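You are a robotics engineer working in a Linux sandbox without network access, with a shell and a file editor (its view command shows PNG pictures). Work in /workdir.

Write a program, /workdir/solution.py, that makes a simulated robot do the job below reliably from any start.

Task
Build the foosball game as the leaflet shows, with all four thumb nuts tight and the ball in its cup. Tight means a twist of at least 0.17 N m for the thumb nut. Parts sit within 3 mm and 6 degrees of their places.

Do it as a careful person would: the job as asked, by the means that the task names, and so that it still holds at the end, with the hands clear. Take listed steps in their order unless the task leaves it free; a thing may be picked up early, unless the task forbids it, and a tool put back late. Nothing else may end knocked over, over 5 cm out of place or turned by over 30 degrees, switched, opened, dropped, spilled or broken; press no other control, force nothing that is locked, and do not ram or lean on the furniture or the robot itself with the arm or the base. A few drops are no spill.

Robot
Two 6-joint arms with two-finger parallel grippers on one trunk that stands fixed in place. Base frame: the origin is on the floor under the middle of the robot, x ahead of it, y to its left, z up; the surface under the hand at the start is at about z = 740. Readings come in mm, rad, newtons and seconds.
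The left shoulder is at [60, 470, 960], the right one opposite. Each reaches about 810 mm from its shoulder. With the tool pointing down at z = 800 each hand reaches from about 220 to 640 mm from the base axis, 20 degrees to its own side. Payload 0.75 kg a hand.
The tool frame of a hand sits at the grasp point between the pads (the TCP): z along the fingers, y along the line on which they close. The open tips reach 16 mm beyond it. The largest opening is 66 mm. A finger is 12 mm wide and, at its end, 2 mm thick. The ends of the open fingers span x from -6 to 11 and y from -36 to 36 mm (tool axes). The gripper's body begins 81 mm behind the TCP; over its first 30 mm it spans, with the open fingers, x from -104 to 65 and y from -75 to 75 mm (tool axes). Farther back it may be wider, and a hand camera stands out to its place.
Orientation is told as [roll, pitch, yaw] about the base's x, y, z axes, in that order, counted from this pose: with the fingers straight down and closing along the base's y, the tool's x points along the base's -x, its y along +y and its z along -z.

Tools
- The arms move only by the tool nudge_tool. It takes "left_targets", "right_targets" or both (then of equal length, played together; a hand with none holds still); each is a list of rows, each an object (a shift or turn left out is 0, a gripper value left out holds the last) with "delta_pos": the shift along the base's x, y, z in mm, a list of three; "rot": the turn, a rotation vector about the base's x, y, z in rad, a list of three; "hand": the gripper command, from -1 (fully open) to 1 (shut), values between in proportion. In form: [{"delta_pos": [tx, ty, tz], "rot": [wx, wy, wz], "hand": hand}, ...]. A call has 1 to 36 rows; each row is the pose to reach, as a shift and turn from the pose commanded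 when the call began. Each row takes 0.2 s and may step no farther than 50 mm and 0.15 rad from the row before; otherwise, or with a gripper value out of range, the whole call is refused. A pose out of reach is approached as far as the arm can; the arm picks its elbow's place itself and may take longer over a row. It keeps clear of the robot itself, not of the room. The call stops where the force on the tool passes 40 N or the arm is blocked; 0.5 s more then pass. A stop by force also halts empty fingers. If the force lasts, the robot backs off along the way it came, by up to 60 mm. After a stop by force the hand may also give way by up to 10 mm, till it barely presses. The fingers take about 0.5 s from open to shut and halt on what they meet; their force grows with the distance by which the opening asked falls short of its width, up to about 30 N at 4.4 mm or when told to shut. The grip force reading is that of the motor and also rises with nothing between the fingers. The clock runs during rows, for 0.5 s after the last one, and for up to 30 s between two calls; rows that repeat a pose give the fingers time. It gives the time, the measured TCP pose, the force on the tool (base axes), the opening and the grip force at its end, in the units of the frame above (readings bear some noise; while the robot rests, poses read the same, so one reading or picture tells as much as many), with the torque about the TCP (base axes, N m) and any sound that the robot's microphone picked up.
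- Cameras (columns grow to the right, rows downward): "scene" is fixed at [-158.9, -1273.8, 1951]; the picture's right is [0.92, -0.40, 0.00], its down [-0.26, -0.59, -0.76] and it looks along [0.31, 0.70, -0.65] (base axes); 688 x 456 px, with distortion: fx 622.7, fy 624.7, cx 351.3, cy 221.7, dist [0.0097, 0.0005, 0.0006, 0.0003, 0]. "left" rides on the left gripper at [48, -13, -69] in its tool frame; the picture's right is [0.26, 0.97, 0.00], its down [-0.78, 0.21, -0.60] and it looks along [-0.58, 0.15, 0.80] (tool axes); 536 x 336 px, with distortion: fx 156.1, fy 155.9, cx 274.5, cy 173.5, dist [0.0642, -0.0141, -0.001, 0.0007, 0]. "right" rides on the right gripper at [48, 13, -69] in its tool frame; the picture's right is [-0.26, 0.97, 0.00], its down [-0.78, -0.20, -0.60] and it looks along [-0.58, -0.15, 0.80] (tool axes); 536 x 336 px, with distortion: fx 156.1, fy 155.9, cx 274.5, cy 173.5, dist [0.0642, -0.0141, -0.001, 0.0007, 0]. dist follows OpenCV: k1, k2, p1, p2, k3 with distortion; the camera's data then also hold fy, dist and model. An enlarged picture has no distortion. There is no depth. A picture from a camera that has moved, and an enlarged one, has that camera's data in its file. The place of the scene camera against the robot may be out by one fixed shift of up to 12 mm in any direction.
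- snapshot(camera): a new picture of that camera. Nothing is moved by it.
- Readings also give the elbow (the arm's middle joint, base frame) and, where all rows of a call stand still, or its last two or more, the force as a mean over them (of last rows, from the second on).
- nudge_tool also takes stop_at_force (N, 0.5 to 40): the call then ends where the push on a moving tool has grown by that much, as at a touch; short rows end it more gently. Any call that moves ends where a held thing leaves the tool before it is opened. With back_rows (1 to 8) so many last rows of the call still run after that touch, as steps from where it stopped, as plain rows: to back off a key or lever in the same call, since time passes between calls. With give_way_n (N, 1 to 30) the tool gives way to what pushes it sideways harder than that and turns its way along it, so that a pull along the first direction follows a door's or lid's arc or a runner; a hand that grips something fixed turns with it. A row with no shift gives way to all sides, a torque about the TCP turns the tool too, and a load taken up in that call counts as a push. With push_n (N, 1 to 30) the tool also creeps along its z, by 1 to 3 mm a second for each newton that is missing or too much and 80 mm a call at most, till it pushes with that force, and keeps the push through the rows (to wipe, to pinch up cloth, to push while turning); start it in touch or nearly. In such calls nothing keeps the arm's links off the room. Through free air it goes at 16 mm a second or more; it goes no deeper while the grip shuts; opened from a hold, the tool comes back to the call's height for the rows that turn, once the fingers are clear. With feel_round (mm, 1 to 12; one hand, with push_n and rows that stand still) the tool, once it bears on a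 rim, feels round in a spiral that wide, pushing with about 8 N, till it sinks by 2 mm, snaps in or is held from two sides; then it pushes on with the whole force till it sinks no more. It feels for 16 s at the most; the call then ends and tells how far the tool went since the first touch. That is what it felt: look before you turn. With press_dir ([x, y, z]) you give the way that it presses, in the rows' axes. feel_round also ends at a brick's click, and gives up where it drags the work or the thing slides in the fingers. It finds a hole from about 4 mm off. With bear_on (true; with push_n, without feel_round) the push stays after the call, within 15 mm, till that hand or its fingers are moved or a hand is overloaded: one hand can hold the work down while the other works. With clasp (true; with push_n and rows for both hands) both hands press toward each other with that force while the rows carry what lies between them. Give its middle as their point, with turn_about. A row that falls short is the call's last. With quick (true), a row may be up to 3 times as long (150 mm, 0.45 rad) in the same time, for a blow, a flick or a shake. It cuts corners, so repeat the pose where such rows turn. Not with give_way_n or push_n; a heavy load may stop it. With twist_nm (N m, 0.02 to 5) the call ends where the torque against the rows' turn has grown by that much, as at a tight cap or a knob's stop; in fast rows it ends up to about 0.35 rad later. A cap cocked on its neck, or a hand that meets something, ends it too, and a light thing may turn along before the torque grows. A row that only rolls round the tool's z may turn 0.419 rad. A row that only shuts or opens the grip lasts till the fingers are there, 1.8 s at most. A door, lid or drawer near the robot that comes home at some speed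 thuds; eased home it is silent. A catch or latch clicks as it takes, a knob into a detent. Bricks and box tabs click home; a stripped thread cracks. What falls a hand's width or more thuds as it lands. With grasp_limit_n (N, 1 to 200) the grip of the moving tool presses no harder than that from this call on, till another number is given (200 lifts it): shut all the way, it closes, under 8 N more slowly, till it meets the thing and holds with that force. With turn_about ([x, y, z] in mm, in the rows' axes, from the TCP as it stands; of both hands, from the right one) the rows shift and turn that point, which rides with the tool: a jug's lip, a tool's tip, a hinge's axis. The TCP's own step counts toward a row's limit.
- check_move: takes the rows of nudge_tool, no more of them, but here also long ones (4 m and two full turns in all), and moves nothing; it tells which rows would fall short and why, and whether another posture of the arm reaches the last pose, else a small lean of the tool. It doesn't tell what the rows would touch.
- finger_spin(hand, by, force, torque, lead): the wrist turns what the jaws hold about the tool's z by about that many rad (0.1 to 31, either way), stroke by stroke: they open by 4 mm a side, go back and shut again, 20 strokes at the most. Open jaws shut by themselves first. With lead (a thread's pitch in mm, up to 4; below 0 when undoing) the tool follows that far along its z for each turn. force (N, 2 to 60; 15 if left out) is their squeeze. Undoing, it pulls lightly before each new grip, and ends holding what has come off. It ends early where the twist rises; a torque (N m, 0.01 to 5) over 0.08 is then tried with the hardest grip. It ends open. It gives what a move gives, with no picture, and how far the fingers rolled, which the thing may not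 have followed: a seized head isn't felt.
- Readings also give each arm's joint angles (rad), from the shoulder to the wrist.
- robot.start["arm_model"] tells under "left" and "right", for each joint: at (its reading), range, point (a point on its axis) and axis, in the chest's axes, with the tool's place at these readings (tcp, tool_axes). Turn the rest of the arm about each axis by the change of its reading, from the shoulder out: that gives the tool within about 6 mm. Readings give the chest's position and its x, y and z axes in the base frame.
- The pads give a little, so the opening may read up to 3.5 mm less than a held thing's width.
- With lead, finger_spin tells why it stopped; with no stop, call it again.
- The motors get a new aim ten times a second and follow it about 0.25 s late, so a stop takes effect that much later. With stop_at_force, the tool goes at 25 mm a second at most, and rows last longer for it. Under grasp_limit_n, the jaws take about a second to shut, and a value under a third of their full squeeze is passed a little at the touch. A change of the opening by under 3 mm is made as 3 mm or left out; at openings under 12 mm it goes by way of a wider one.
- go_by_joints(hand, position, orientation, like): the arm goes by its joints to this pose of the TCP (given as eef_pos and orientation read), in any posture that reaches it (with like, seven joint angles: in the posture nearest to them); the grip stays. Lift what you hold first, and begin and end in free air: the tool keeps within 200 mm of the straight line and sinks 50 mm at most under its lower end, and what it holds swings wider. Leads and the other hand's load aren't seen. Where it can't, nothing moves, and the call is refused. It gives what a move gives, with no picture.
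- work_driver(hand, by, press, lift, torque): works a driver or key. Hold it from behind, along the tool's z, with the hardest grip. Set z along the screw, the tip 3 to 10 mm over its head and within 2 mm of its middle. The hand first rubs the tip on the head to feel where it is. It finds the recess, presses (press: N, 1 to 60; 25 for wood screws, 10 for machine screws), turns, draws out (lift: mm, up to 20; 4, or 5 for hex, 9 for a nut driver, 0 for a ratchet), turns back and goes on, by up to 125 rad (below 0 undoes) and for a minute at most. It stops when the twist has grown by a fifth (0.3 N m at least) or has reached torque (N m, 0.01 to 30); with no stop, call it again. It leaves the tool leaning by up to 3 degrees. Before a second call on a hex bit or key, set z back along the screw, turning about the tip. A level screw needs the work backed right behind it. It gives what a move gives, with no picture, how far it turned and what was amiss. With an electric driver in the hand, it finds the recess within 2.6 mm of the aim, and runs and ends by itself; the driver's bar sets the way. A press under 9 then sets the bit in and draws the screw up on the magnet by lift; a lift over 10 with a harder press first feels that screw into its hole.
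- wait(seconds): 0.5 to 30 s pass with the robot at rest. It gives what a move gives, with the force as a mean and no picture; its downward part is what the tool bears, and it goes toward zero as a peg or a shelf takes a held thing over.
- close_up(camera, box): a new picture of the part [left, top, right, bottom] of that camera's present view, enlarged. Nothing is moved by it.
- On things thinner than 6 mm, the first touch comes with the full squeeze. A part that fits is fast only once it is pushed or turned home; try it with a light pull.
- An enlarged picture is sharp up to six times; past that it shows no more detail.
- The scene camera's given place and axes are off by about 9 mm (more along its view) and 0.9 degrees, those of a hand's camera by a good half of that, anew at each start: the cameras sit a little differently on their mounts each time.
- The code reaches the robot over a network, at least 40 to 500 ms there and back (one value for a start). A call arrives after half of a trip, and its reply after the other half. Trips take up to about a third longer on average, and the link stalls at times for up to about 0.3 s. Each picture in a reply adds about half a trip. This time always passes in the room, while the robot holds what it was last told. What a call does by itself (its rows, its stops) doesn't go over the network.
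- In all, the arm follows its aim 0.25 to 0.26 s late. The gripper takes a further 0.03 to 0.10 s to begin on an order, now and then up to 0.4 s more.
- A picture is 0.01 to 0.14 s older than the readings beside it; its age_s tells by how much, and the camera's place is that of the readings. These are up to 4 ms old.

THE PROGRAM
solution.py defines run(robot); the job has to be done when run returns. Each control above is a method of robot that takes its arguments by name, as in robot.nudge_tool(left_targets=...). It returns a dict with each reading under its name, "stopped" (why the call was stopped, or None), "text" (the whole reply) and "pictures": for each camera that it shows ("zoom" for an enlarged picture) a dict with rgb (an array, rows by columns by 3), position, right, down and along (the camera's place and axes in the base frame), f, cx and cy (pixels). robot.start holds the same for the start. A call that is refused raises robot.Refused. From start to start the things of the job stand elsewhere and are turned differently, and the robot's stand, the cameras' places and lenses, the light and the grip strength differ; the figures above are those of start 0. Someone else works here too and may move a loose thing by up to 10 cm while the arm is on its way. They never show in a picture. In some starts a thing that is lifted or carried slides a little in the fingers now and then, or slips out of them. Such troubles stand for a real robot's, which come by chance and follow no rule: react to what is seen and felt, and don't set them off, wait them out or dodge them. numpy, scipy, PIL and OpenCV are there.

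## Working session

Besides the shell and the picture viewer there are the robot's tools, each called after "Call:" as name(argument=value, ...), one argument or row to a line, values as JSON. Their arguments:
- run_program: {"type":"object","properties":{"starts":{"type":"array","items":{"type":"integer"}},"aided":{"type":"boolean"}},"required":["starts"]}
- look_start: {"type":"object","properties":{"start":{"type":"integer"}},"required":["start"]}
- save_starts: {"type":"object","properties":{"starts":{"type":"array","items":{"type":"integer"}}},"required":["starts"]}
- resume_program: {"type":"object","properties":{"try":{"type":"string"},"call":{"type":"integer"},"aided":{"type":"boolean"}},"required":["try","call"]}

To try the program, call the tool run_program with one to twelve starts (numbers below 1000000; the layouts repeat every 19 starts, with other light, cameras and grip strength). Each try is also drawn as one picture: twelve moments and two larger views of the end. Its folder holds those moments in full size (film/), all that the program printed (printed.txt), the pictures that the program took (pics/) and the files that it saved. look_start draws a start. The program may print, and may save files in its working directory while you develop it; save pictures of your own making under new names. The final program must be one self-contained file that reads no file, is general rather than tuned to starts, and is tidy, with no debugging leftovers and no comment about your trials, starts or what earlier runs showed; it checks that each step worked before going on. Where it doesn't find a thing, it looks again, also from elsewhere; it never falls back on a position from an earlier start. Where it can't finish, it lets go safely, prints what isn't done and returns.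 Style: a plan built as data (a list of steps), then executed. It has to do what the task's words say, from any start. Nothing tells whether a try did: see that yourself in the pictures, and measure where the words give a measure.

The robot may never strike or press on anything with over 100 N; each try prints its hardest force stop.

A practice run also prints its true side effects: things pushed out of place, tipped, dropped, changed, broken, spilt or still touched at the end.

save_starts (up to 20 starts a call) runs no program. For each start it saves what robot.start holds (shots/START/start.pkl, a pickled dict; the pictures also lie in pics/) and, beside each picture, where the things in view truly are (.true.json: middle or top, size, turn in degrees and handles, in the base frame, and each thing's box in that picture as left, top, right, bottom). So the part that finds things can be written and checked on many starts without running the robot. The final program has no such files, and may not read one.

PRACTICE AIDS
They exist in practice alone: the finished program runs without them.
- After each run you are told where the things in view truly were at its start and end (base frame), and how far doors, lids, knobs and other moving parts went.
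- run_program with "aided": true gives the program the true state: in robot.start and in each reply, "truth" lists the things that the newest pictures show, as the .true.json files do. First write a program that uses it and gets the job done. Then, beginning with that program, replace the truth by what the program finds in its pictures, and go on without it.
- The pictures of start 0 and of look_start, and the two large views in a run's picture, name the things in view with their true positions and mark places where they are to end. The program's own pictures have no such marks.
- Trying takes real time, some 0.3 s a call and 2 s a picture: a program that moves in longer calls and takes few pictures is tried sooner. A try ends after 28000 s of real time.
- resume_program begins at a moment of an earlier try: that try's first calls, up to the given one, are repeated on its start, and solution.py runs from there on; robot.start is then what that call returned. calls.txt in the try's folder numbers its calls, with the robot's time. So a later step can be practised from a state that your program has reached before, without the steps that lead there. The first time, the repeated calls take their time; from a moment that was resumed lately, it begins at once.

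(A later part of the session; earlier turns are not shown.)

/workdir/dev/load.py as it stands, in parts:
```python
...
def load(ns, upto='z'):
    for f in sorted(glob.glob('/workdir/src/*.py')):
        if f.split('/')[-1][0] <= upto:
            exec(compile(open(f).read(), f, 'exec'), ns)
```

```bash
cd /workdir/src; cat n_hands.py
```

```text
# ---------------------------------------------------------------- taking, seating and screwing

HOVER = 45.0
STROKE, TIGHT = 2.8, 0.29


class Load:
    """A thing in a hand; `hold` is its pose in the tool's frame."""

    def __init__(self, arm, thing, width):
        self.arm, self.thing, self.width = arm, thing, width
        self.hold, self.opening = inverse(arm.tool) @ thing.pose, OPEN

    @property
    def held(self):
        return -4.5 < self.arm.opening - self.width < 2.5 and self.arm.opening > 1.5

    def ends(self, poses, costs, relief):
        """The best of these poses for the thing as it sits in the fingers."""
        return Ends(self.arm, Grasps([inverse(self.hold)], [self.width], [0]), poses, costs, relief, steepest=55 * DEG)


class Belief:
    """How far a held thing may truly be from where it seems to be: shifts along its x and y, and a turn."""

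    def __init__(self):
        self.errors = np.random.default_rng(0).standard_t(4, (2500, 3)) * (0.5, 0.5, 0.25 * DEG)
        self.weights = np.ones(len(self.errors))

    def chances(self, offsets, points):
        gaps = misses(offsets[:, None] + self.errors, points)
        return np.prod([0.5 - 0.5 * np.tanh((gap - point[4]) / 0.4) for gap, point in zip(gaps, points)], axis=0)

    def best(self, points):
        offsets = np.vstack([np.zeros(3), -self.errors[:300]])
        return offsets[np.argmax(self.chances(offsets, points) @ self.weights - 2 * np.abs(offsets) @ (1, 1, 100))]

    def rule_out(self, offset, points):
        self.weights *= 1 - 0.85 * self.chances(offset[None], points)[0]
        self.weights /= self.weights.mean()


def offset_of(place):
    return np.r_[place[:2, 3], math.atan2(place[1, 0], place[0, 0])]


def misses(offsets, points):
    """By how much the points of a gate are off, in the directions that count, at these offsets."""
    x, y, yaw = np.moveaxis(offsets, -1, 0)
    return [np.hypot(along * (x - yaw * py), across * (y + yaw * px)) for px, py, along, across, _ in points]


def height_of(place, points):
    """How high the highest point of a gate is."""
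    return apply(place, [(x, y, 0) for x, y, *_ in points])[:, 2].max()


class Hands(Scout):
    """The things that the hands can do."""

    def __init__(self, robot):
        super().__init__(robot)
        self.load = None

    def close_looks(self, arm, ahead, half):
        """A near view of what lies `ahead` of the fingers, and a wider one."""
        point = arm.tool[:3, 3] + ahead * arm.tool[:3, 2]
        return [arm.look(point + block((-size,) * 3, (size,) * 3) * (1, 1, 0.3)) for size in half]

    def close_in(self, arm, tool, opening, slack):
        """Slides the open fingers to a pose along their length and shuts them."""
        way = tool[:3, 2]
        arm.glide(shifted(tool, -way * 22), 12, opening=opening)
        for _ in range(3):
            arm.dip(shifted(tool, -way * 15), way)
            miss = apply(inverse(tool), apply(arm.tool, PAD)) - PAD + EZ * 15
            record("close in", None, miss=miss)
            if abs(miss[1]) < slack and abs(miss[0]) < 1.5:
                break
        arm.sink(15 - miss[2], way, 4)
        arm.grip(0)

    def let_go(self, arm, opening):
        arm.relax()
        arm.grip(opening)
        self.load = None
        arm.glide(arm.within_reach(arm.tool @ pose(-EZ * 32)), 8)

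    # Taking.

    def hover(self, leg):
        """Looks at a thing from just before the grasp; tells whether it lies as the leg was planned for."""
        arm, thing = leg.arm, leg.thing
        thing.pose = leg.start
        self.go(arm, arm.within_reach(thing.pose @ leg.grasp @ pose(-EZ * HOVER)), opening=OPEN)
        views = self.close_looks(arm, HOVER + 10, (45, 160) if thing.kind.shape.reach > 40 else (40,))
        if self.refit(views, thing, arm.doubt(thing.pose[:3, 3]) + loose_doubt(thing.kind, thing.pose, 5, 2.5, views[0].eye)) < 0.5:
            raise Trouble(f"the {thing.kind.name} is not as it was")
        return turns_from(thing.pose, leg.start) < 8 * DEG and norm((thing.pose - leg.start)[:3, 3]) < 7

    def take(self, leg):
        arm, thing = leg.arm, leg.thing
        self.close_in(arm, thing.pose @ leg.grasp, leg.openings[0], (leg.openings[0] - leg.width) / 6)
        self.load = Load(arm, thing, leg.width)
        record("shut", None, opening=arm.opening, miss=difference(arm.tool, thing.pose @ leg.grasp))
        if not self.load.held:
            raise Trouble(f"the fingers did not get the {thing.kind.name}")
        arm.glide(arm.within_reach(shifted(arm.tool, EZ * 28)), 6)
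        self.sight_load(self.close_looks(arm, 12, (35, 160)), 3.0)

    def sight_load(self, views, slide):
        """Sees how the thing sits in the fingers; it may have slid by about `slide`."""
        load = self.load
        thing, tool = load.thing, load.arm.tool
        thing.pose = tool @ load.hold
        for size in (slide, 7.0):
            doubt = spread(np.array([0.7, 2, 0.5]) * size, np.array([1, 0.4, 1]) * size, tool, apply(tool, PAD) - thing.pose[:3, 3])
            if load.held and self.refit(views, thing, doubt) > 0.5:
                load.hold = inverse(tool) @ thing.pose
                return
        raise Trouble(f"the {thing.kind.name} does not sit in the fingers as it should")

    # Putting down.

    def set_down(self, place, opening):
        """Puts the held thing down in a free spot."""
        load = self.load
        arm, tool = load.arm, place @ inverse(load.hold)
        self.go(arm, arm.within_reach(shifted(tool, EZ * 22)), load)
        self.sight_load(self.close_looks(arm, 12, (35, 160)), 1.5)
        arm.glide(shifted(place @ inverse(load.hold), EZ * 13), 8)
        arm.dip(shifted(place @ inverse(load.hold), EZ * 5))
        arm.sink((arm.tool @ load.hold)[2, 3] - place[2, 3] + 2.0)
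        kind, up = load.thing.kind, place[2, :3]
        rest = kind.rests[np.argmax(kind.rests @ up)]
        load.thing.pose = pose(place[:3, 3], swing(place[:3, :3] @ rest, EZ) @ place[:3, :3])
        self.let_go(arm, opening)

    def sight_both(self, slide=0.8):
        """The cabinet's pose and the held thing's, both from the same pictures."""
        arm = self.load.arm
        views = self.close_looks(arm, 16, (38, 160))
        self.sight_load(views, slide)
        return self.sight_cabinet(arm, views)

    def insert(self, step, end):
        """Brings the held thing over its seat, turned about like `end`, down through its gates, and lets it go."""
        load, table = self.load, self.table
        arm, kind = load.arm, load.thing.kind
        top = max([level for level, _ in kind.gates] + [3.0])
        for rise, freedom in ((20, math.pi), (10, 35 * DEG)):
            poses, costs = seatings(kind, table.cabinet.pose @ step.release)
            turns = turns_from(poses, end)
            ends = load.ends(poses, np.where(turns <= freedom, costs + turns, np.inf), table.relief(load.thing))
            if not ends.possible[0]:
                raise Trouble(f"the {kind.name} can't be seated as it is held")
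            end, target = ends.pose[0], inverse(table.cabinet.pose) @ ends.pose[0]
            over = shifted(end, EZ * (top + rise)) @ inverse(load.hold)
            self.go(arm, arm.within_reach(over), load) if rise == 20 else arm.glide(over, 6)
            cabinet = self.sight_both(2.0)
        seat, roll, belief = levelled(target), inverse(levelled(target)) @ target, Belief()
        if step.screwed:
            seat = shifted(seat, self.sight_error(cabinet, shifted(target, -EZ * step.above)))
            arm.glide(shifted(cabinet @ seat, EZ * (top + 10)) @ inverse(load.hold), 8)
            cabinet = self.sight_both()
        for level, points in kind.gates or [(0.0, [(0, 0, 1, 1, 1.5)])]:
            cabinet = self.pass_gate(cabinet, seat, roll, level, points, belief)
        self.lower(cabinet @ seat, -2.0 if kind.gates else 0.0)
        self.let_go(arm, ends.opening[0])

    def sight_error(self, cabinet, seat):
        """How far off the held nut appears, along the line of sight: it is set on the rail beside its seat to tell."""
        load = self.load
        arm = load.arm
        tool = max((cabinet @ shifted(seat, EX * 30 * side) @ inverse(load.hold) for side in SIDES), key=arm.room)
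        arm.glide(shifted(tool, EZ * 19), 8)
        arm.dip(shifted(tool, EZ * 3))
        arm.sink(arm.tool[2, 3] - tool[2, 3] + 5)
        local = inverse(self.sight_both()) @ arm.tool
        sight = local[:3, :3] @ (arm.mount[:3, 3] - apply(load.hold, NUT.shape.high * EZ))
        height = (local @ load.hold)[2, 3] - seat[2, 3]
        record("sounded", None, height=height)
        arm.glide(shifted(tool, EZ * 19), 8)
        return sight / sight[2] * np.clip(height, -2.5, 2.5)

    def lower(self, seat, height):
        """Sinks the held thing toward a height over its seat, as long as it follows."""
        arm = self.load.arm
        while True:
            left = (inverse(seat) @ arm.tool @ self.load.hold)[2, 3] - height
            if left < 0.3:
                return
            before = arm.tool[2, 3]
            arm.sink(min(left, 12), step=3)
            if left <= 12 or before - arm.tool[2, 3] < 6:
                return

    def pass_gate(self, cabinet, seat, roll, level, points, belief):
        """Tries the likeliest aims in turn until the held thing sinks below a gate's level."""
        load = self.load
        arm = load.arm

        def now():
            return inverse(cabinet @ seat) @ arm.tool @ load.hold

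        self.lower(cabinet @ seat, level + 10)
        for _ in range(20):
            aim = belief.best(points)
            for _ in range(5):
                arm.dip(cabinet @ seat @ flat_pose(*aim[:2], level + 2.5, aim[2]) @ roll @ inverse(load.hold))
                tried = offset_of(now())
                record("dip", None, aim=aim, tried=tried, height=now()[2, 3] - level)
                chance, best = belief.chances(np.array([tried, aim]), points) @ belief.weights
                if chance > 0.55 * best:
                    break
            if not level:
                return cabinet
            arm.sink(now()[2, 3] - level + 4.5)
            record("peck", None, height=now()[2, 3] - level, offset=offset_of(now()))
            cabinet = self.sight_both()
            record("seen", None, height=height_of(now(), points) - level, offset=offset_of(now()))
            if height_of(now(), points) < level - 1.6:
                return cabinet
            belief.rule_out(tried, points)
        raise Trouble(f"the {load.thing.kind.name} would not go in")

    def is_seated(self, step, thing, arm=None):
        """Looks from two sides whether a thing sits where it should; first from where `arm` let it go."""
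        table, kind = self.table, thing.kind
        seat = table.cabinet.pose @ (step.release if step.screwed else step.seat)
        thing.pose = min(seat @ kind.twins, key=lambda twin: turns_from(twin, thing.pose))
        local = inverse(table.cabinet.pose) @ thing.pose
        ends = np.outer((-1, 1), EX * min(kind.shape.high[0], 80))
        slants = [thing.pose[:3, :3] @ (x, y, -1) for y in (-0.8, 0.8, -0.5, 0.5) for x in (0, -0.4, 0.4)]
        sightings = []
        for _ in range(2):
            if arm and not sightings:
                arm.grip(OPEN)
                views = self.close_looks(arm, 45, (45, 160))
            else:
                arm = self.face(apply(thing.pose, ends + kind.shape.high * EZ), 190, directions=slants, without=[thing])
                if not arm:
                    break
                views = [arm.look(thing.corners(25)), arm.look(table.cabinet.corners())]
            sightings.append((views, self.sight_cabinet(arm, views)))
            slants.sort(key=lambda slant: unit(slant) @ unit(thing.middle - views[0].eye))
        for views, cabinet in sightings:
            for view in views:
                view.pose = table.cabinet.pose @ inverse(cabinet) @ view.pose
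        thing.pose = wanted = table.cabinet.pose @ local
        doubt = spread((12 if len(kind.rolls) > 1 else 2, 2, 2), 2.5, wanted)
        share = self.refit([view for views, _ in sightings for view in views], thing, doubt)
        miss = (apply(thing.pose, ends) - apply(wanted, ends)) @ wanted[:3, :3]
        miss[:, 2] -= np.clip(miss[:, 2], -step.above * step.screwed, 0)
        record("seated", None, miss=miss.round(1).tolist(), share=share)
        if share < 0.45 or (np.abs(miss) > kind.play).any():
            return False
        table.loose.remove(thing)
        table.seated[step] = thing
        return True

    # Screwing.

    def grip_nut(self, arm, step, nut):
        """Centres the open fingers round a nut on its stud and shuts them; tells its height over its seat."""
        views = self.close_looks(arm, arm.tool[2, 3] - nut.pose[2, 3] - 8, (30, 120))
        cabinet = self.sight_cabinet(arm, views)
        nut.pose = cabinet @ shifted(step.seat, EZ * (nut.pose[2, 3] - TABLE - RAIL_TOP))
        share = self.refit(views, nut, spread(0.5, (0.7, 0.7, 1.2)))
        x, y, height = apply(inverse(cabinet @ step.seat), nut.pose[:3, 3])
        if share < 0.5 or math.hypot(x, y) > 2.5:
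            self.table.loose.append(self.table.seated.pop(step))
            raise Trouble("the nut is not on its stud")
        tool = pose(nut.pose[:3, 3] + EZ * NUT_GRIP, swing(arm.tool[:3, 2], -EZ) @ arm.tool[:3, :3])
        nut.pose = self.table.cabinet.pose @ shifted(step.seat, EZ * height)
        if arm.tool[2, 3] > tool[2, 3] + 10:
            arm.glide(shifted(tool, EZ * 8), 8, opening=38)
        for _ in range(3):
            if norm(arm.tool[:2, 3] - tool[:2, 3]) < 0.8 and abs(arm.tool[2, 3] - tool[2, 3]) < 1.2:
                break
            arm.dip(tool)
        arm.grip(0)
        record("nut", None, height=height, miss=difference(arm.tool, tool), opening=arm.opening)
        if not 18 < arm.opening < 26:
            raise Trouble("the fingers did not get the nut")
        return height

    def tighten(self, step):
        """Turns a nut down stroke by stroke, and then slowly until it takes the twist that counts as tight."""
        nut, bound = self.table.seated[step], False
        over = pose(nut.pose[:3, 3] + EZ * (NUT_GRIP + 24), DOWN)
        arm = max(self.arms, key=lambda a: min(a.link.longest - norm(a.link.wrist(over) - a.link.shoulder), 25) - 5 * (a in self.parked))
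        over = over @ flat_pose(0, 0, 0, wrap(-STROKE - arm.reading_for(over)[5]))
        self.go(arm, arm.within_reach(over), opening=OPEN)
        for _ in range(18):
            height = self.grip_nut(arm, step, nut)
            if bound:
                tight, bound = self.wring(arm), False
            else:
                reply = arm.roll(STROKE - arm.read[5], 0.4, min(0.9, max(height, 0)), twist_nm=0.14)
                tight, bound = False, bool(reply["stopped"])
                record("stroke", None, stopped=reply["stopped"], angle=arm.read[5], moment=reply[f"{arm.side}_moment"])
            arm.relax()
            arm.grip(38)
            if tight and height < 2:
                nut.pose = self.table.cabinet.pose @ step.seat
                return arm.glide(arm.within_reach(shifted(arm.tool, EZ * 25)), 8)
            arm.sink(-5, step=5)
            arm.roll(-STROKE - arm.read[5], 0.4)
        raise Trouble("the nut does not get tight")

    def wring(self, arm):
        """Turns a gripped nut in small steps, over a whole facet of its rim; tells whether it is tight."""
        twists = []
        for count in range(13):
            twists.append(arm.roll(0.1, 0.05)[f"{arm.side}_moment"][2])
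            record("wring", None, twist=twists[-1], opening=arm.opening)
            if count and sorted(twists)[-2] > TIGHT:
                return True
        return False

    # Towing.

    def grip_pin(self, pin, shift):
        """Takes hold of a stud or pin so that the hand can draw it by this shift."""
        table, choices = self.table, []
        top = table.cabinet.pose @ pose(PINS[pin])
        for arm in self.arms:
            _, tools, costs = Ends(arm, grasps_of(PIN), top @ PIN.twins, 0.0, table.relief()).all
            room = arm.room(pose((shift.real, shift.imag, 0)) @ tools)
            costs = costs + np.maximum(0, 1.5 - room / 12) + 0.3 * (arm in self.parked) + 0.4 * carried(tools, PAD[None])[:, 0, 2]
            choices += [(cost, arm, tool) for cost, tool in zip(costs, tools)]
        cost, arm, tool = min(choices, key=lambda choice: choice[0], default=(np.inf, None, None))
        if not np.isfinite(cost):
            raise Trouble("no hand can take hold of the cabinet")
        local = inverse(table.cabinet.pose) @ tool
        self.go(arm, arm.within_reach(tool @ pose(-EZ * HOVER)), opening=30)
        cabinet = self.sight_cabinet(arm, self.close_looks(arm, HOVER + 16, (45, 160)), 5)
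        self.close_in(arm, cabinet @ local, 17, 2.0)
        if arm.opening > 8:
            arm.grip(17)
            arm.dip(shifted(arm.tool, EZ * 2.5))
            arm.grip(0)
        record("pin", None, opening=arm.opening)
        if not 2.5 < arm.opening < 8:
            raise Trouble("the fingers did not get the pin")
        return arm

    def station(self, firm, later):
        """Draws the cabinet, pull by pull, to where the firm needs are met, and the later ones as far as can be."""
        table, arm, held = self.table, None, None
        for count in range(45):
            pull = plan_tow(table, self.arms, firm, later, count, held)
            if pull is None:
                break
            pin, whole = pull
            shift = np.array([whole.real, whole.imag, 0]) * min(1, 30 / abs(whole))
            if pin != held or arm.room(shifted(arm.tool, shift)) < 0:
                if arm:
                    self.let_go(arm, 17)
                arm, held = self.grip_pin(pin, whole), pin
                level = arm.tool
            before = arm.tool[:3, 3]
            arm.haul(arm.within_reach(pose(np.r_[before[:2], level[2, 3]] + shift, level[:3, :3])))
            gone = arm.tool[:3, 3] - before
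            centre, yaw = towed(*station_of(table.cabinet.pose), flat(PINS[pin]), flat(gone))
            table.move_cabinet(flat_pose(centre[0].real, centre[0].imag, TABLE, yaw[0]))
            record("pull", None, pin=pin, whole=whole, gone=gone, opening=arm.opening, to=table.cabinet.pose)
            if arm.opening < 2.5:
                raise Trouble("the pin slipped out of the fingers")
            self.sight_cabinet(arm, self.close_looks(arm, 30, (200,)), 6)
        if arm:
            self.let_go(arm, 17)
```

```bash
cd /workdir/dev; cat harness.py stub.py build.py show.py ed.py lg.sh tr.sh; ls /workdir/runs | tail -8; ls /workdir/runs/038* | head -30
```

```text
"""dev runner: loads src as a module, logs record() calls, saves checkpoints, resumes from them"""
import sys,types,pickle,os,time,glob,io,traceback
sys.path.insert(0,'/workdir/dev')
from load import load
F=types.ModuleType('foos'); sys.modules['foos']=F; load(F.__dict__)
import numpy as np, cv2
np.set_printoptions(linewidth=250,suppress=True,precision=2)
def constants():
    C={}
    for k in F.PARTS+[F.FRAME,F.LEAFLET,F.TRAY,F.RACK,F.PIN]: C['K'+k.name]=k; C['S'+k.name]=k.shape
    for s in F.PLAN: C['P'+s.title]=s
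    C['finger']=F.FINGER; C['shadow']=F.FINGER_SHADOW
    return C
class Stop(BaseException): pass
class Robot:
    def __init__(s,robot,n=0): s.r=robot; s.n=n; s.start=robot.start; s.Refused=robot.Refused; s.t=0; s.truth=None; s.last=None
    def __getattr__(s,name):
        def call(**k):
            s.n+=1; r=getattr(s.r,name)(**k); s.t=r.get('time_s',s.t)
            if r.get('truth'): s.truth=r['truth']
            if name=='nudge_tool':
                s.last=r
                L=[l for l in r['text'].split('\n') if not l.startswith(('left_','right_','chest','time_s','truth'))]
                if r['stopped'] or r.get('sound'): log('reply',stopped=r['stopped'],sound=r.get('sound'))
            return r
        return call
R=None; N=[0]; LOG=None; HOOK=None
def dump(obj,path):
    ids={id(v):k for k,v in constants().items()}
    class P(pickle.Pickler):
        def persistent_id(s,o): return 'robot' if isinstance(o,Robot) else ids.get(id(o))
    P(open(path,'wb')).dump(obj)
def undump(path,robot=None):
    C=constants(); C['robot']=robot
    class U(pickle.Unpickler):
        def persistent_load(s,k): return C[k]
    return U(open(path,'rb')).load()
def fmt(v):
    if isinstance(v,np.ndarray) and v.shape==(4,4): return '(%.1f,%.1f,%.1f|%.0f t%.0f)'%(*v[:3,3],np.degrees(np.arctan2(v[1,0],v[0,0])),np.degrees(np.arccos(min(1,abs(v[2,2])))))
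    if isinstance(v,np.ndarray) and v.shape==(6,): return str(v/([F.DEG]*3+[1]*3))
    if isinstance(v,(float,np.floating)): return '%.3f'%v if abs(v)<0.1 else '%.2f'%v
    if isinstance(v,(complex,np.complexfloating)): return '(%.0f,%.0f)'%(v.real,v.imag)
    if isinstance(v,F.Kind): return v.name
    return str(v)
def log(tag,**info):
    LOG.write('c%d t%.0f %s %s\n'%(R.n,R.t,tag,' '.join('%s=%s'%(k,fmt(v)) for k,v in info.items()))); LOG.flush()
AIDED=[False]
def judge(b,final=False):
    """true offsets of the seated parts"""
    if not AIDED[0]: return
    T=R.snapshot(camera='scene').get('truth'); T=T['things'] if isinstance(T,dict) else T
    cab=[t for t in T if 'cabinet' in t['name']]
    if not cab: return
    c=F.flat_pose(*cab[0]['centre'][:2],740,cab[0]['yaw']*F.DEG)@F.pose((0,13.4,0)); out=[]
    for step in b.table.seated:
        want=F.apply(step.seat,step.kind.shape.middle); name={'rail':'side rail','ball':'yellow ball'}.get(step.kind.name,step.kind.name)
        ts=[(F.apply(F.inverse(c),t['centre'])-want,t) for t in T if t['name']==name]
        if not ts: continue
        d,t=min(ts,key=lambda x:np.linalg.norm(x[0]))
        if np.abs(d).max()>2.2 or t.get('tilt',0)>2: out.append('%s %s t%s'%(step.title,np.rint(d).astype(int).tolist(),t.get('tilt')))
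    log('TRUTH',off='; '.join(out))
    if final: print('off:','; '.join(out))
def record(tag,views,bodies=(),**info):
    if tag=='tow': return
    if tag=='checkpoint':
        b=info['builder']; judge(b); dump(b,'ck%d.pkl'%R.n); log('CHECKPOINT',done=len(b.done),cpu=int(time.process_time()))
        if HOOK: HOOK(tag,b)
        return
    if views is not None:
        views=views if isinstance(views,list) else [views]
        for v in views:
            if not hasattr(v,'file'):
                v.file='v%d.jpg'%N[0]; cv2.imwrite('rec/'+v.file,v.rgb[...,::-1],[1,96]); N[0]+=1
        rid=len(os.listdir('rec/i'))
        dump(dict(tag=tag,info=info,bodies=list(bodies),views=[dict(file=v.file,f=v.f,centre=v.centre,pose=v.pose,fingers=v.fingers,tint=v.tint) for v in views]),'rec/i/%d.pkl'%rid)
        info=dict(info,**({'at':bodies[0][1]} if len(bodies) and bodies[0][1] is not None else {})); tag='#%d %s'%(rid,tag)
    log(tag,**info)
    if HOOK: HOOK(tag,info)
F.record=record
def main(robot,resume=None,hook=None,body=None):
    """resume=(run folder, call)"""
    global R,LOG,HOOK
    os.makedirs('rec/i',exist_ok=True); LOG=open('log.txt','w'); HOOK=hook; R=Robot(robot,resume[1] if resume else 0)
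    AIDED[0]='truth' in robot.start; b=None
    try:
        if resume:
            b=undump('/workdir/runs/%s/ck%d.pkl'%resume,R); b.prepare=lambda: b.__dict__.pop('prepare')
            for a in b.arms: a.__dict__.setdefault('bias',np.zeros(6))
        else: b=F.Builder(R)
        if body: body(b)
        else:
            b.build(); print('left:',[s.title for s in b.waiting])
    except Stop: print('stopped')
    except Exception: print(traceback.format_exc()[-900:])
    if b is not None: judge(b,True); print('done',len(b.done))
    print('calls',R.n,'t',int(R.t),'cpu',int(time.process_time()))
import sys; sys.path.insert(0,'/workdir/dev')
import harness as H, builtins
H.F.print=lambda t: builtins.print(t.replace('; the commanded pose is now the measured one','').replace('stopped in row','row')[:110])
def hook(tag,x):
    if tag=='trouble':
        hook.n=getattr(hook,'n',0)+1
        if hook.n>=8: raise H.Stop()
def run(robot): H.main(robot,hook=hook)
"""builds the self-contained solution from src"""
import glob,re,ast,sys
text=''.join(open(f).read() for f in sorted(glob.glob('/workdir/src/*.py')))
lines=[l for l in text.split('\n') if not l.strip().startswith('record(')]
text='\n'.join(lines)
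tree=ast.parse(text)
assert 'record(' not in text
# unused names
names={}
for n in ast.walk(tree):
    if isinstance(n,ast.Name) and isinstance(n.ctx,ast.Load): names[n.id]=1
    if isinstance(n,ast.Attribute) and isinstance(n.ctx,ast.Load): names[n.attr]=1
for n in ast.walk(tree):
    if isinstance(n,(ast.FunctionDef,ast.ClassDef)) and n.name not in names and not n.name.startswith('__') and n.name!='run': print('unused def',n.name)
    if isinstance(n,ast.Attribute) and isinstance(n.ctx,ast.Store) and n.attr not in names: print('unused attr',n.attr)
    if isinstance(n,(ast.Import,ast.ImportFrom)):
        for a in n.names:
            if (a.asname or a.name) not in names: print('unused import',a.name)
    if isinstance(n,ast.FunctionDef):
        loads={x.id for x in ast.walk(n) if isinstance(x,ast.Name) and isinstance(x.ctx,ast.Load)}
        st={x.id for x in ast.walk(n) if isinstance(x,ast.Name) and isinstance(x.ctx,ast.Store)}|{a.arg for a in n.args.args}
        for v in st-loads-{'_','self','cls'}: print('unused local',n.name,v)
for n in tree.body:
    if isinstance(n,ast.Assign):
        for x in ast.walk(n):
            if isinstance(x,ast.Name) and isinstance(x.ctx,ast.Store) and x.id not in names: print('unused const',x.id)
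print(len(lines),'lines, longest',max(map(len,lines)))
open(sys.argv[1] if len(sys.argv)>1 else '/workdir/solution.py','w').write(text)
"""show.py RUN ids [scale]: draws recorded fits"""
import sys,glob; sys.path.insert(0,'/workdir/dev')
from harness import *
globals().update({k:v for k,v in F.__dict__.items() if not k.startswith('__')})
exec(open('/workdir/dev/draw.py').read())
def folder(run): return sorted(glob.glob('/workdir/runs/'+run+'*'))[-1]
def get(run,i):
    d=folder(run); r=undump(f'{d}/rec/i/{i}.pkl'); vs=[]
    for x in r['views']:
        A=x['pose'][:3,:3]; v=View(dict(rgb=cv2.imread(f"{d}/rec/{x['file']}")[...,::-1].copy(),f=x['f'],cx=x['centre'][0],cy=x['centre'][1],right=A[:,0],down=A[:,1],along=A[:,2],position=x['pose'][:3,3]))
        v.fingers,v.tint=x['fingers'],x['tint']; vs.append(v)
    r['views']=vs; return r
if __name__=='__main__':
    ims=[];labels=[]
    for a in sys.argv[2].split(','):
        run=sys.argv[1]
        if ':' in a: run,a=a.split(':')
        only=a.endswith('n'); plain=a.endswith('p'); a=a.rstrip('np')
        for i in range(int(a.split('-')[0]),int(a.split('-')[-1])+1):
            r=get(run,i)
            for v in r['views'][:1 if only else 9]:
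                ims.append(draw(v,[] if plain else r['bodies'])); labels.append('%d %s '%(i,r['tag'])+' '.join(fmt(x) for x in r['info'].values()))
    sc=float(sys.argv[3]) if len(sys.argv)>3 else 0.75
    mont(ims,cols=max(1,min(len(ims),int(1650/536/sc))),scale=sc,labels=labels)
def sub(f,a,b):
    import glob
    p=glob.glob('/workdir/src/'+f+'*.py')[0]; s=open(p).read(); assert s.count(a)==1,(f,a[:60],s.count(a)); open(p,'w').write(s.replace(a,b))
def between(f,a,b,new):
    import glob
    p=glob.glob('/workdir/src/'+f+'*.py')[0]; s=open(p).read(); assert s.count(a)==1,(f,a,s.count(a)); i=s.index(a); j=s.index(b,i+1) if b else len(s); open(p,'w').write(s[:i]+new+s[j:])
#!/bin/bash
# lg.sh RUN [from] [to] : compact log
d=$(ls -d /workdir/runs/$1* | tail -1)
awk -v a=${2:-0} -v b=${3:-99999} '{c=substr($1,2)+0; if(c>=a&&c<=b)print}' $d/log.txt | grep -v ' cabinet share=0.[789]' | grep -v "${SKIP:-dipped}" | sed 's/at=//; s/count=[0-9.]* //; s/stopped in row.*grew.*one/TWIST/; s/quality=/q=/; s/share=/s=/; s/kind=//; s/  */ /g; s/-0\. /0 /g' | cut -c1-${W:-170}
#!/bin/bash
# tr.sh RUN [lines before] [first] [last]: the lines before each trouble
d=$(ls -d /workdir/runs/$1* | tail -1)
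grep -v "${SKIP:-dipped\|hauled\|kept\|CHECKP}" $d/log.txt | sed 's/at=//; s/count=[0-9.]* //; s/stopped in row.*grew.*/TWIST/; s/quality=/q=/; s/share=/s=/; s/kind=//; s/  */ /g; s/-0\. /0 /g; s/ t[0-9]* / /; s/text=//' | cut -c1-${W:-140} | awk -v B=${2:-5} -v F=${3:-1} -v L=${4:-99} '{buf[NR]=$0} / trouble /{n++; if(n>=F&&n<=L){for(i=(NR-B>last?NR-B:last+1);i<=NR;i++)print buf[i]; print "--"}; last=NR}'
038_start0
038_start12
038_start2
038_start6
038_start8
038_start9
039_start2
040_start2
/workdir/runs/038_start0:
calls.txt
ck1070.pkl
ck1105.pkl
ck1139.pkl
ck183.pkl
ck262.pkl
ck298.pkl
ck366.pkl
ck399.pkl
ck435.pkl
ck472.pkl
ck513.pkl
ck636.pkl
ck812.pkl
ck87.pkl
ck946.pkl
film.png
log.txt
printed.txt
rec
solution.py

/workdir/runs/038_start12:
calls.txt
ck352.pkl
ck423.pkl
ck457.pkl
ck490.pkl
ck523.pkl
```

```bash
cd /workdir; for s in 0 6 9 2 8; do echo "== $s"; grep TRUTH runs/038_start$s/log.txt | sed 's/off=//; s/ rod//g; s/ at the//g' | awk 'NR>3' | cut -c1-210 | awk 'NR%3==1'; done; python3 - <<'E'
import json,glob
for f in sorted(glob.glob('/workdir/shots/*/pics/*scene*.true.json'))[:14]:
    T=json.load(open(f)); T=T['things'] if isinstance(T,dict) else T
    print(f.split('/')[3],[(t.get('tilt')) for t in T if 'rod' in t['name'] and 'rack' not in t['name']],end='; ')
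print([t for t in T if 'keeper' in t['name']][0])
E
```

```text
== 0
c298 t493 TRUTH red forward [1, -1, 0] t9
c435 t682 TRUTH red forward [1, -1, 0] t9; red keeper [-3, 1, 0] t9; blue keeper [-2, 0, 0] t9; blue forward [-1, -1, 0] t9
c636 t976 TRUTH red forward [2, 0, 0] t9; red keeper [-2, -1, 0] t9; blue keeper [-2, 1, 0] t9; blue forward [-1, -2, 0] t9
c1070 t1592 TRUTH goal blue end [0, 2, -1] t0; red forward [1, 0, 0] t9; red keeper [-2, 1, 0] t9; blue keeper [-3, -1, 0] t9; blue forward [-2, -2, 0] t9
c1174 t1721 TRUTH goal blue end [0, 2, -1] t0; red forward [1, 0, 0] t9; red keeper [-2, 1, 0] t9; blue keeper [-3, -1, 0] t9; blue forward [-2, -2, 0] t9; ball in its cup [2, 2, 2] t10
== 6
c415 t696 TRUTH red keeper [0, 2, 0] t4
c517 t822 TRUTH red keeper [0, 2, 0] t4; red forward [1, -1, 0] t9
c733 t1136 TRUTH red keeper [-2, 2, 0] t9; red forward [1, -1, 0] t9; blue forward [2, -1, 0] t9; blue keeper [2, -2, 0] t9
c1154 t1739 TRUTH red keeper [-1, 3, 0] t9; red forward [2, -1, 0] t9; blue forward [2, -1, 0] t9; blue keeper [2, -2, 0] t9
c1275 t1891 TRUTH red keeper [-1, 3, 0] t9; red forward [2, -1, 0] t9; blue forward [2, -1, 0] t9; blue keeper [2, -2, 0] t9; ball in its cup [-2, 0, 2] t49
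== 9
c435 t676 TRUTH red keeper [0, 4, 0] t4
c540 t816 TRUTH red keeper [0, 4, 0] t4; red forward [2, 3, 0] t9; blue forward [1, 1, 0] t5; blue keeper [4, 1, 1] t16
c773 t1132 TRUTH red keeper [-1, 3, 0] t9; red forward [1, 3, 0] t9; blue forward [-3, 0, 0] t9; blue keeper [1, 1, 0] t9
c1320 t1951 TRUTH red keeper [-1, 9, 0] t9; red forward [2, 4, 0] t9; blue forward [2, 5, 0] t9; blue keeper [2, 2, 0] t9
c1538 t2230 TRUTH red keeper [-2, 11, 0] t9; red forward [-2, 3, 0] t9; blue forward [2, 4, 0] t9; blue keeper [1, 1, 0] t9
== 2
c264 t417 TRUTH goal red end [1, 2, -1] t0
c366 t558 TRUTH goal red end [1, 2, -1] t0; red keeper [-2, 1, 0] t9; blue keeper [-1, -2, 0] t9; blue forward [-2, -2, 0] t9
c777 t1137 TRUTH red forward [-2, 4, 0] t9; red keeper [-1, 3, 0] t9; blue keeper [-2, -2, 0] t9; blue forward [2, -2, 0] t9
c1177 t1710 TRUTH red forward [-2, 5, 0] t9; red keeper [-2, 5, 0] t9; blue keeper [-2, -3, 0] t9; blue forward [1, 0, 0] t9
== 8
c491 t864 TRUTH goal red end [0, 0, -1] t180; red keeper [-1, 3, 0] t5
c614 t1040 TRUTH goal red end [0, 0, -1] t180; red keeper [-1, 3, 0] t5; red forward [1, 2, 0] t9; blue forward [-2, 1, 0] t9; blue keeper [4, 1, 1] t23
c948 t1510 TRUTH goal red end [-1, 1, -1] t180; red keeper [-2, 6, 0] t9; red forward [1, 3, 0] t9; blue forward [-2, 1, 0] t9; blue keeper [2, 2, 0] t9
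c1383 t2169 TRUTH goal red end [0, -1, -1] t180; red keeper [2, 3, 0] t9; red forward [2, 4, 0] t9; blue forward [1, 1, 0] t9; blue keeper [2, 9, 0] t9
c1460 t2274 TRUTH goal red end [0, -1, -1] t180; red keeper [2, 3, 0] t9; red forward [2, 4, 0] t9; blue forward [1, 1, 0] t9; blue keeper [2, 9, 0] t9
0 [9, 0, 0, 9]; 1 [9, 0, 0, 9]; 10 [9, 0, 0, 9]; 11 [9, 0, 0, 9]; 12 [9, 0, 0, 9]; 13 [9, 0, 0, 9]; 2 [9, 0, 0, 9]; 3 [9, 0, 0, 9]; 4 [9, 0, 0, 9]; 5 [9, 0, 0, 9]; 6 [9, 0, 0, 9]; 7 [9, 0, 0, 9]; 8 [9, 0, 0, 9]; 9 [9, 0, 0, 9]; {'name': 'red keeper rod', 'centre': [532.0, 398.0, 787.0], 'size': [17.0, 270.0, 62.0], 'yaw': -87.0, 'tilt': 9, 'foot_top_z': [755.0, 819.0], 'box': [239, 78, 327, 109]}
```

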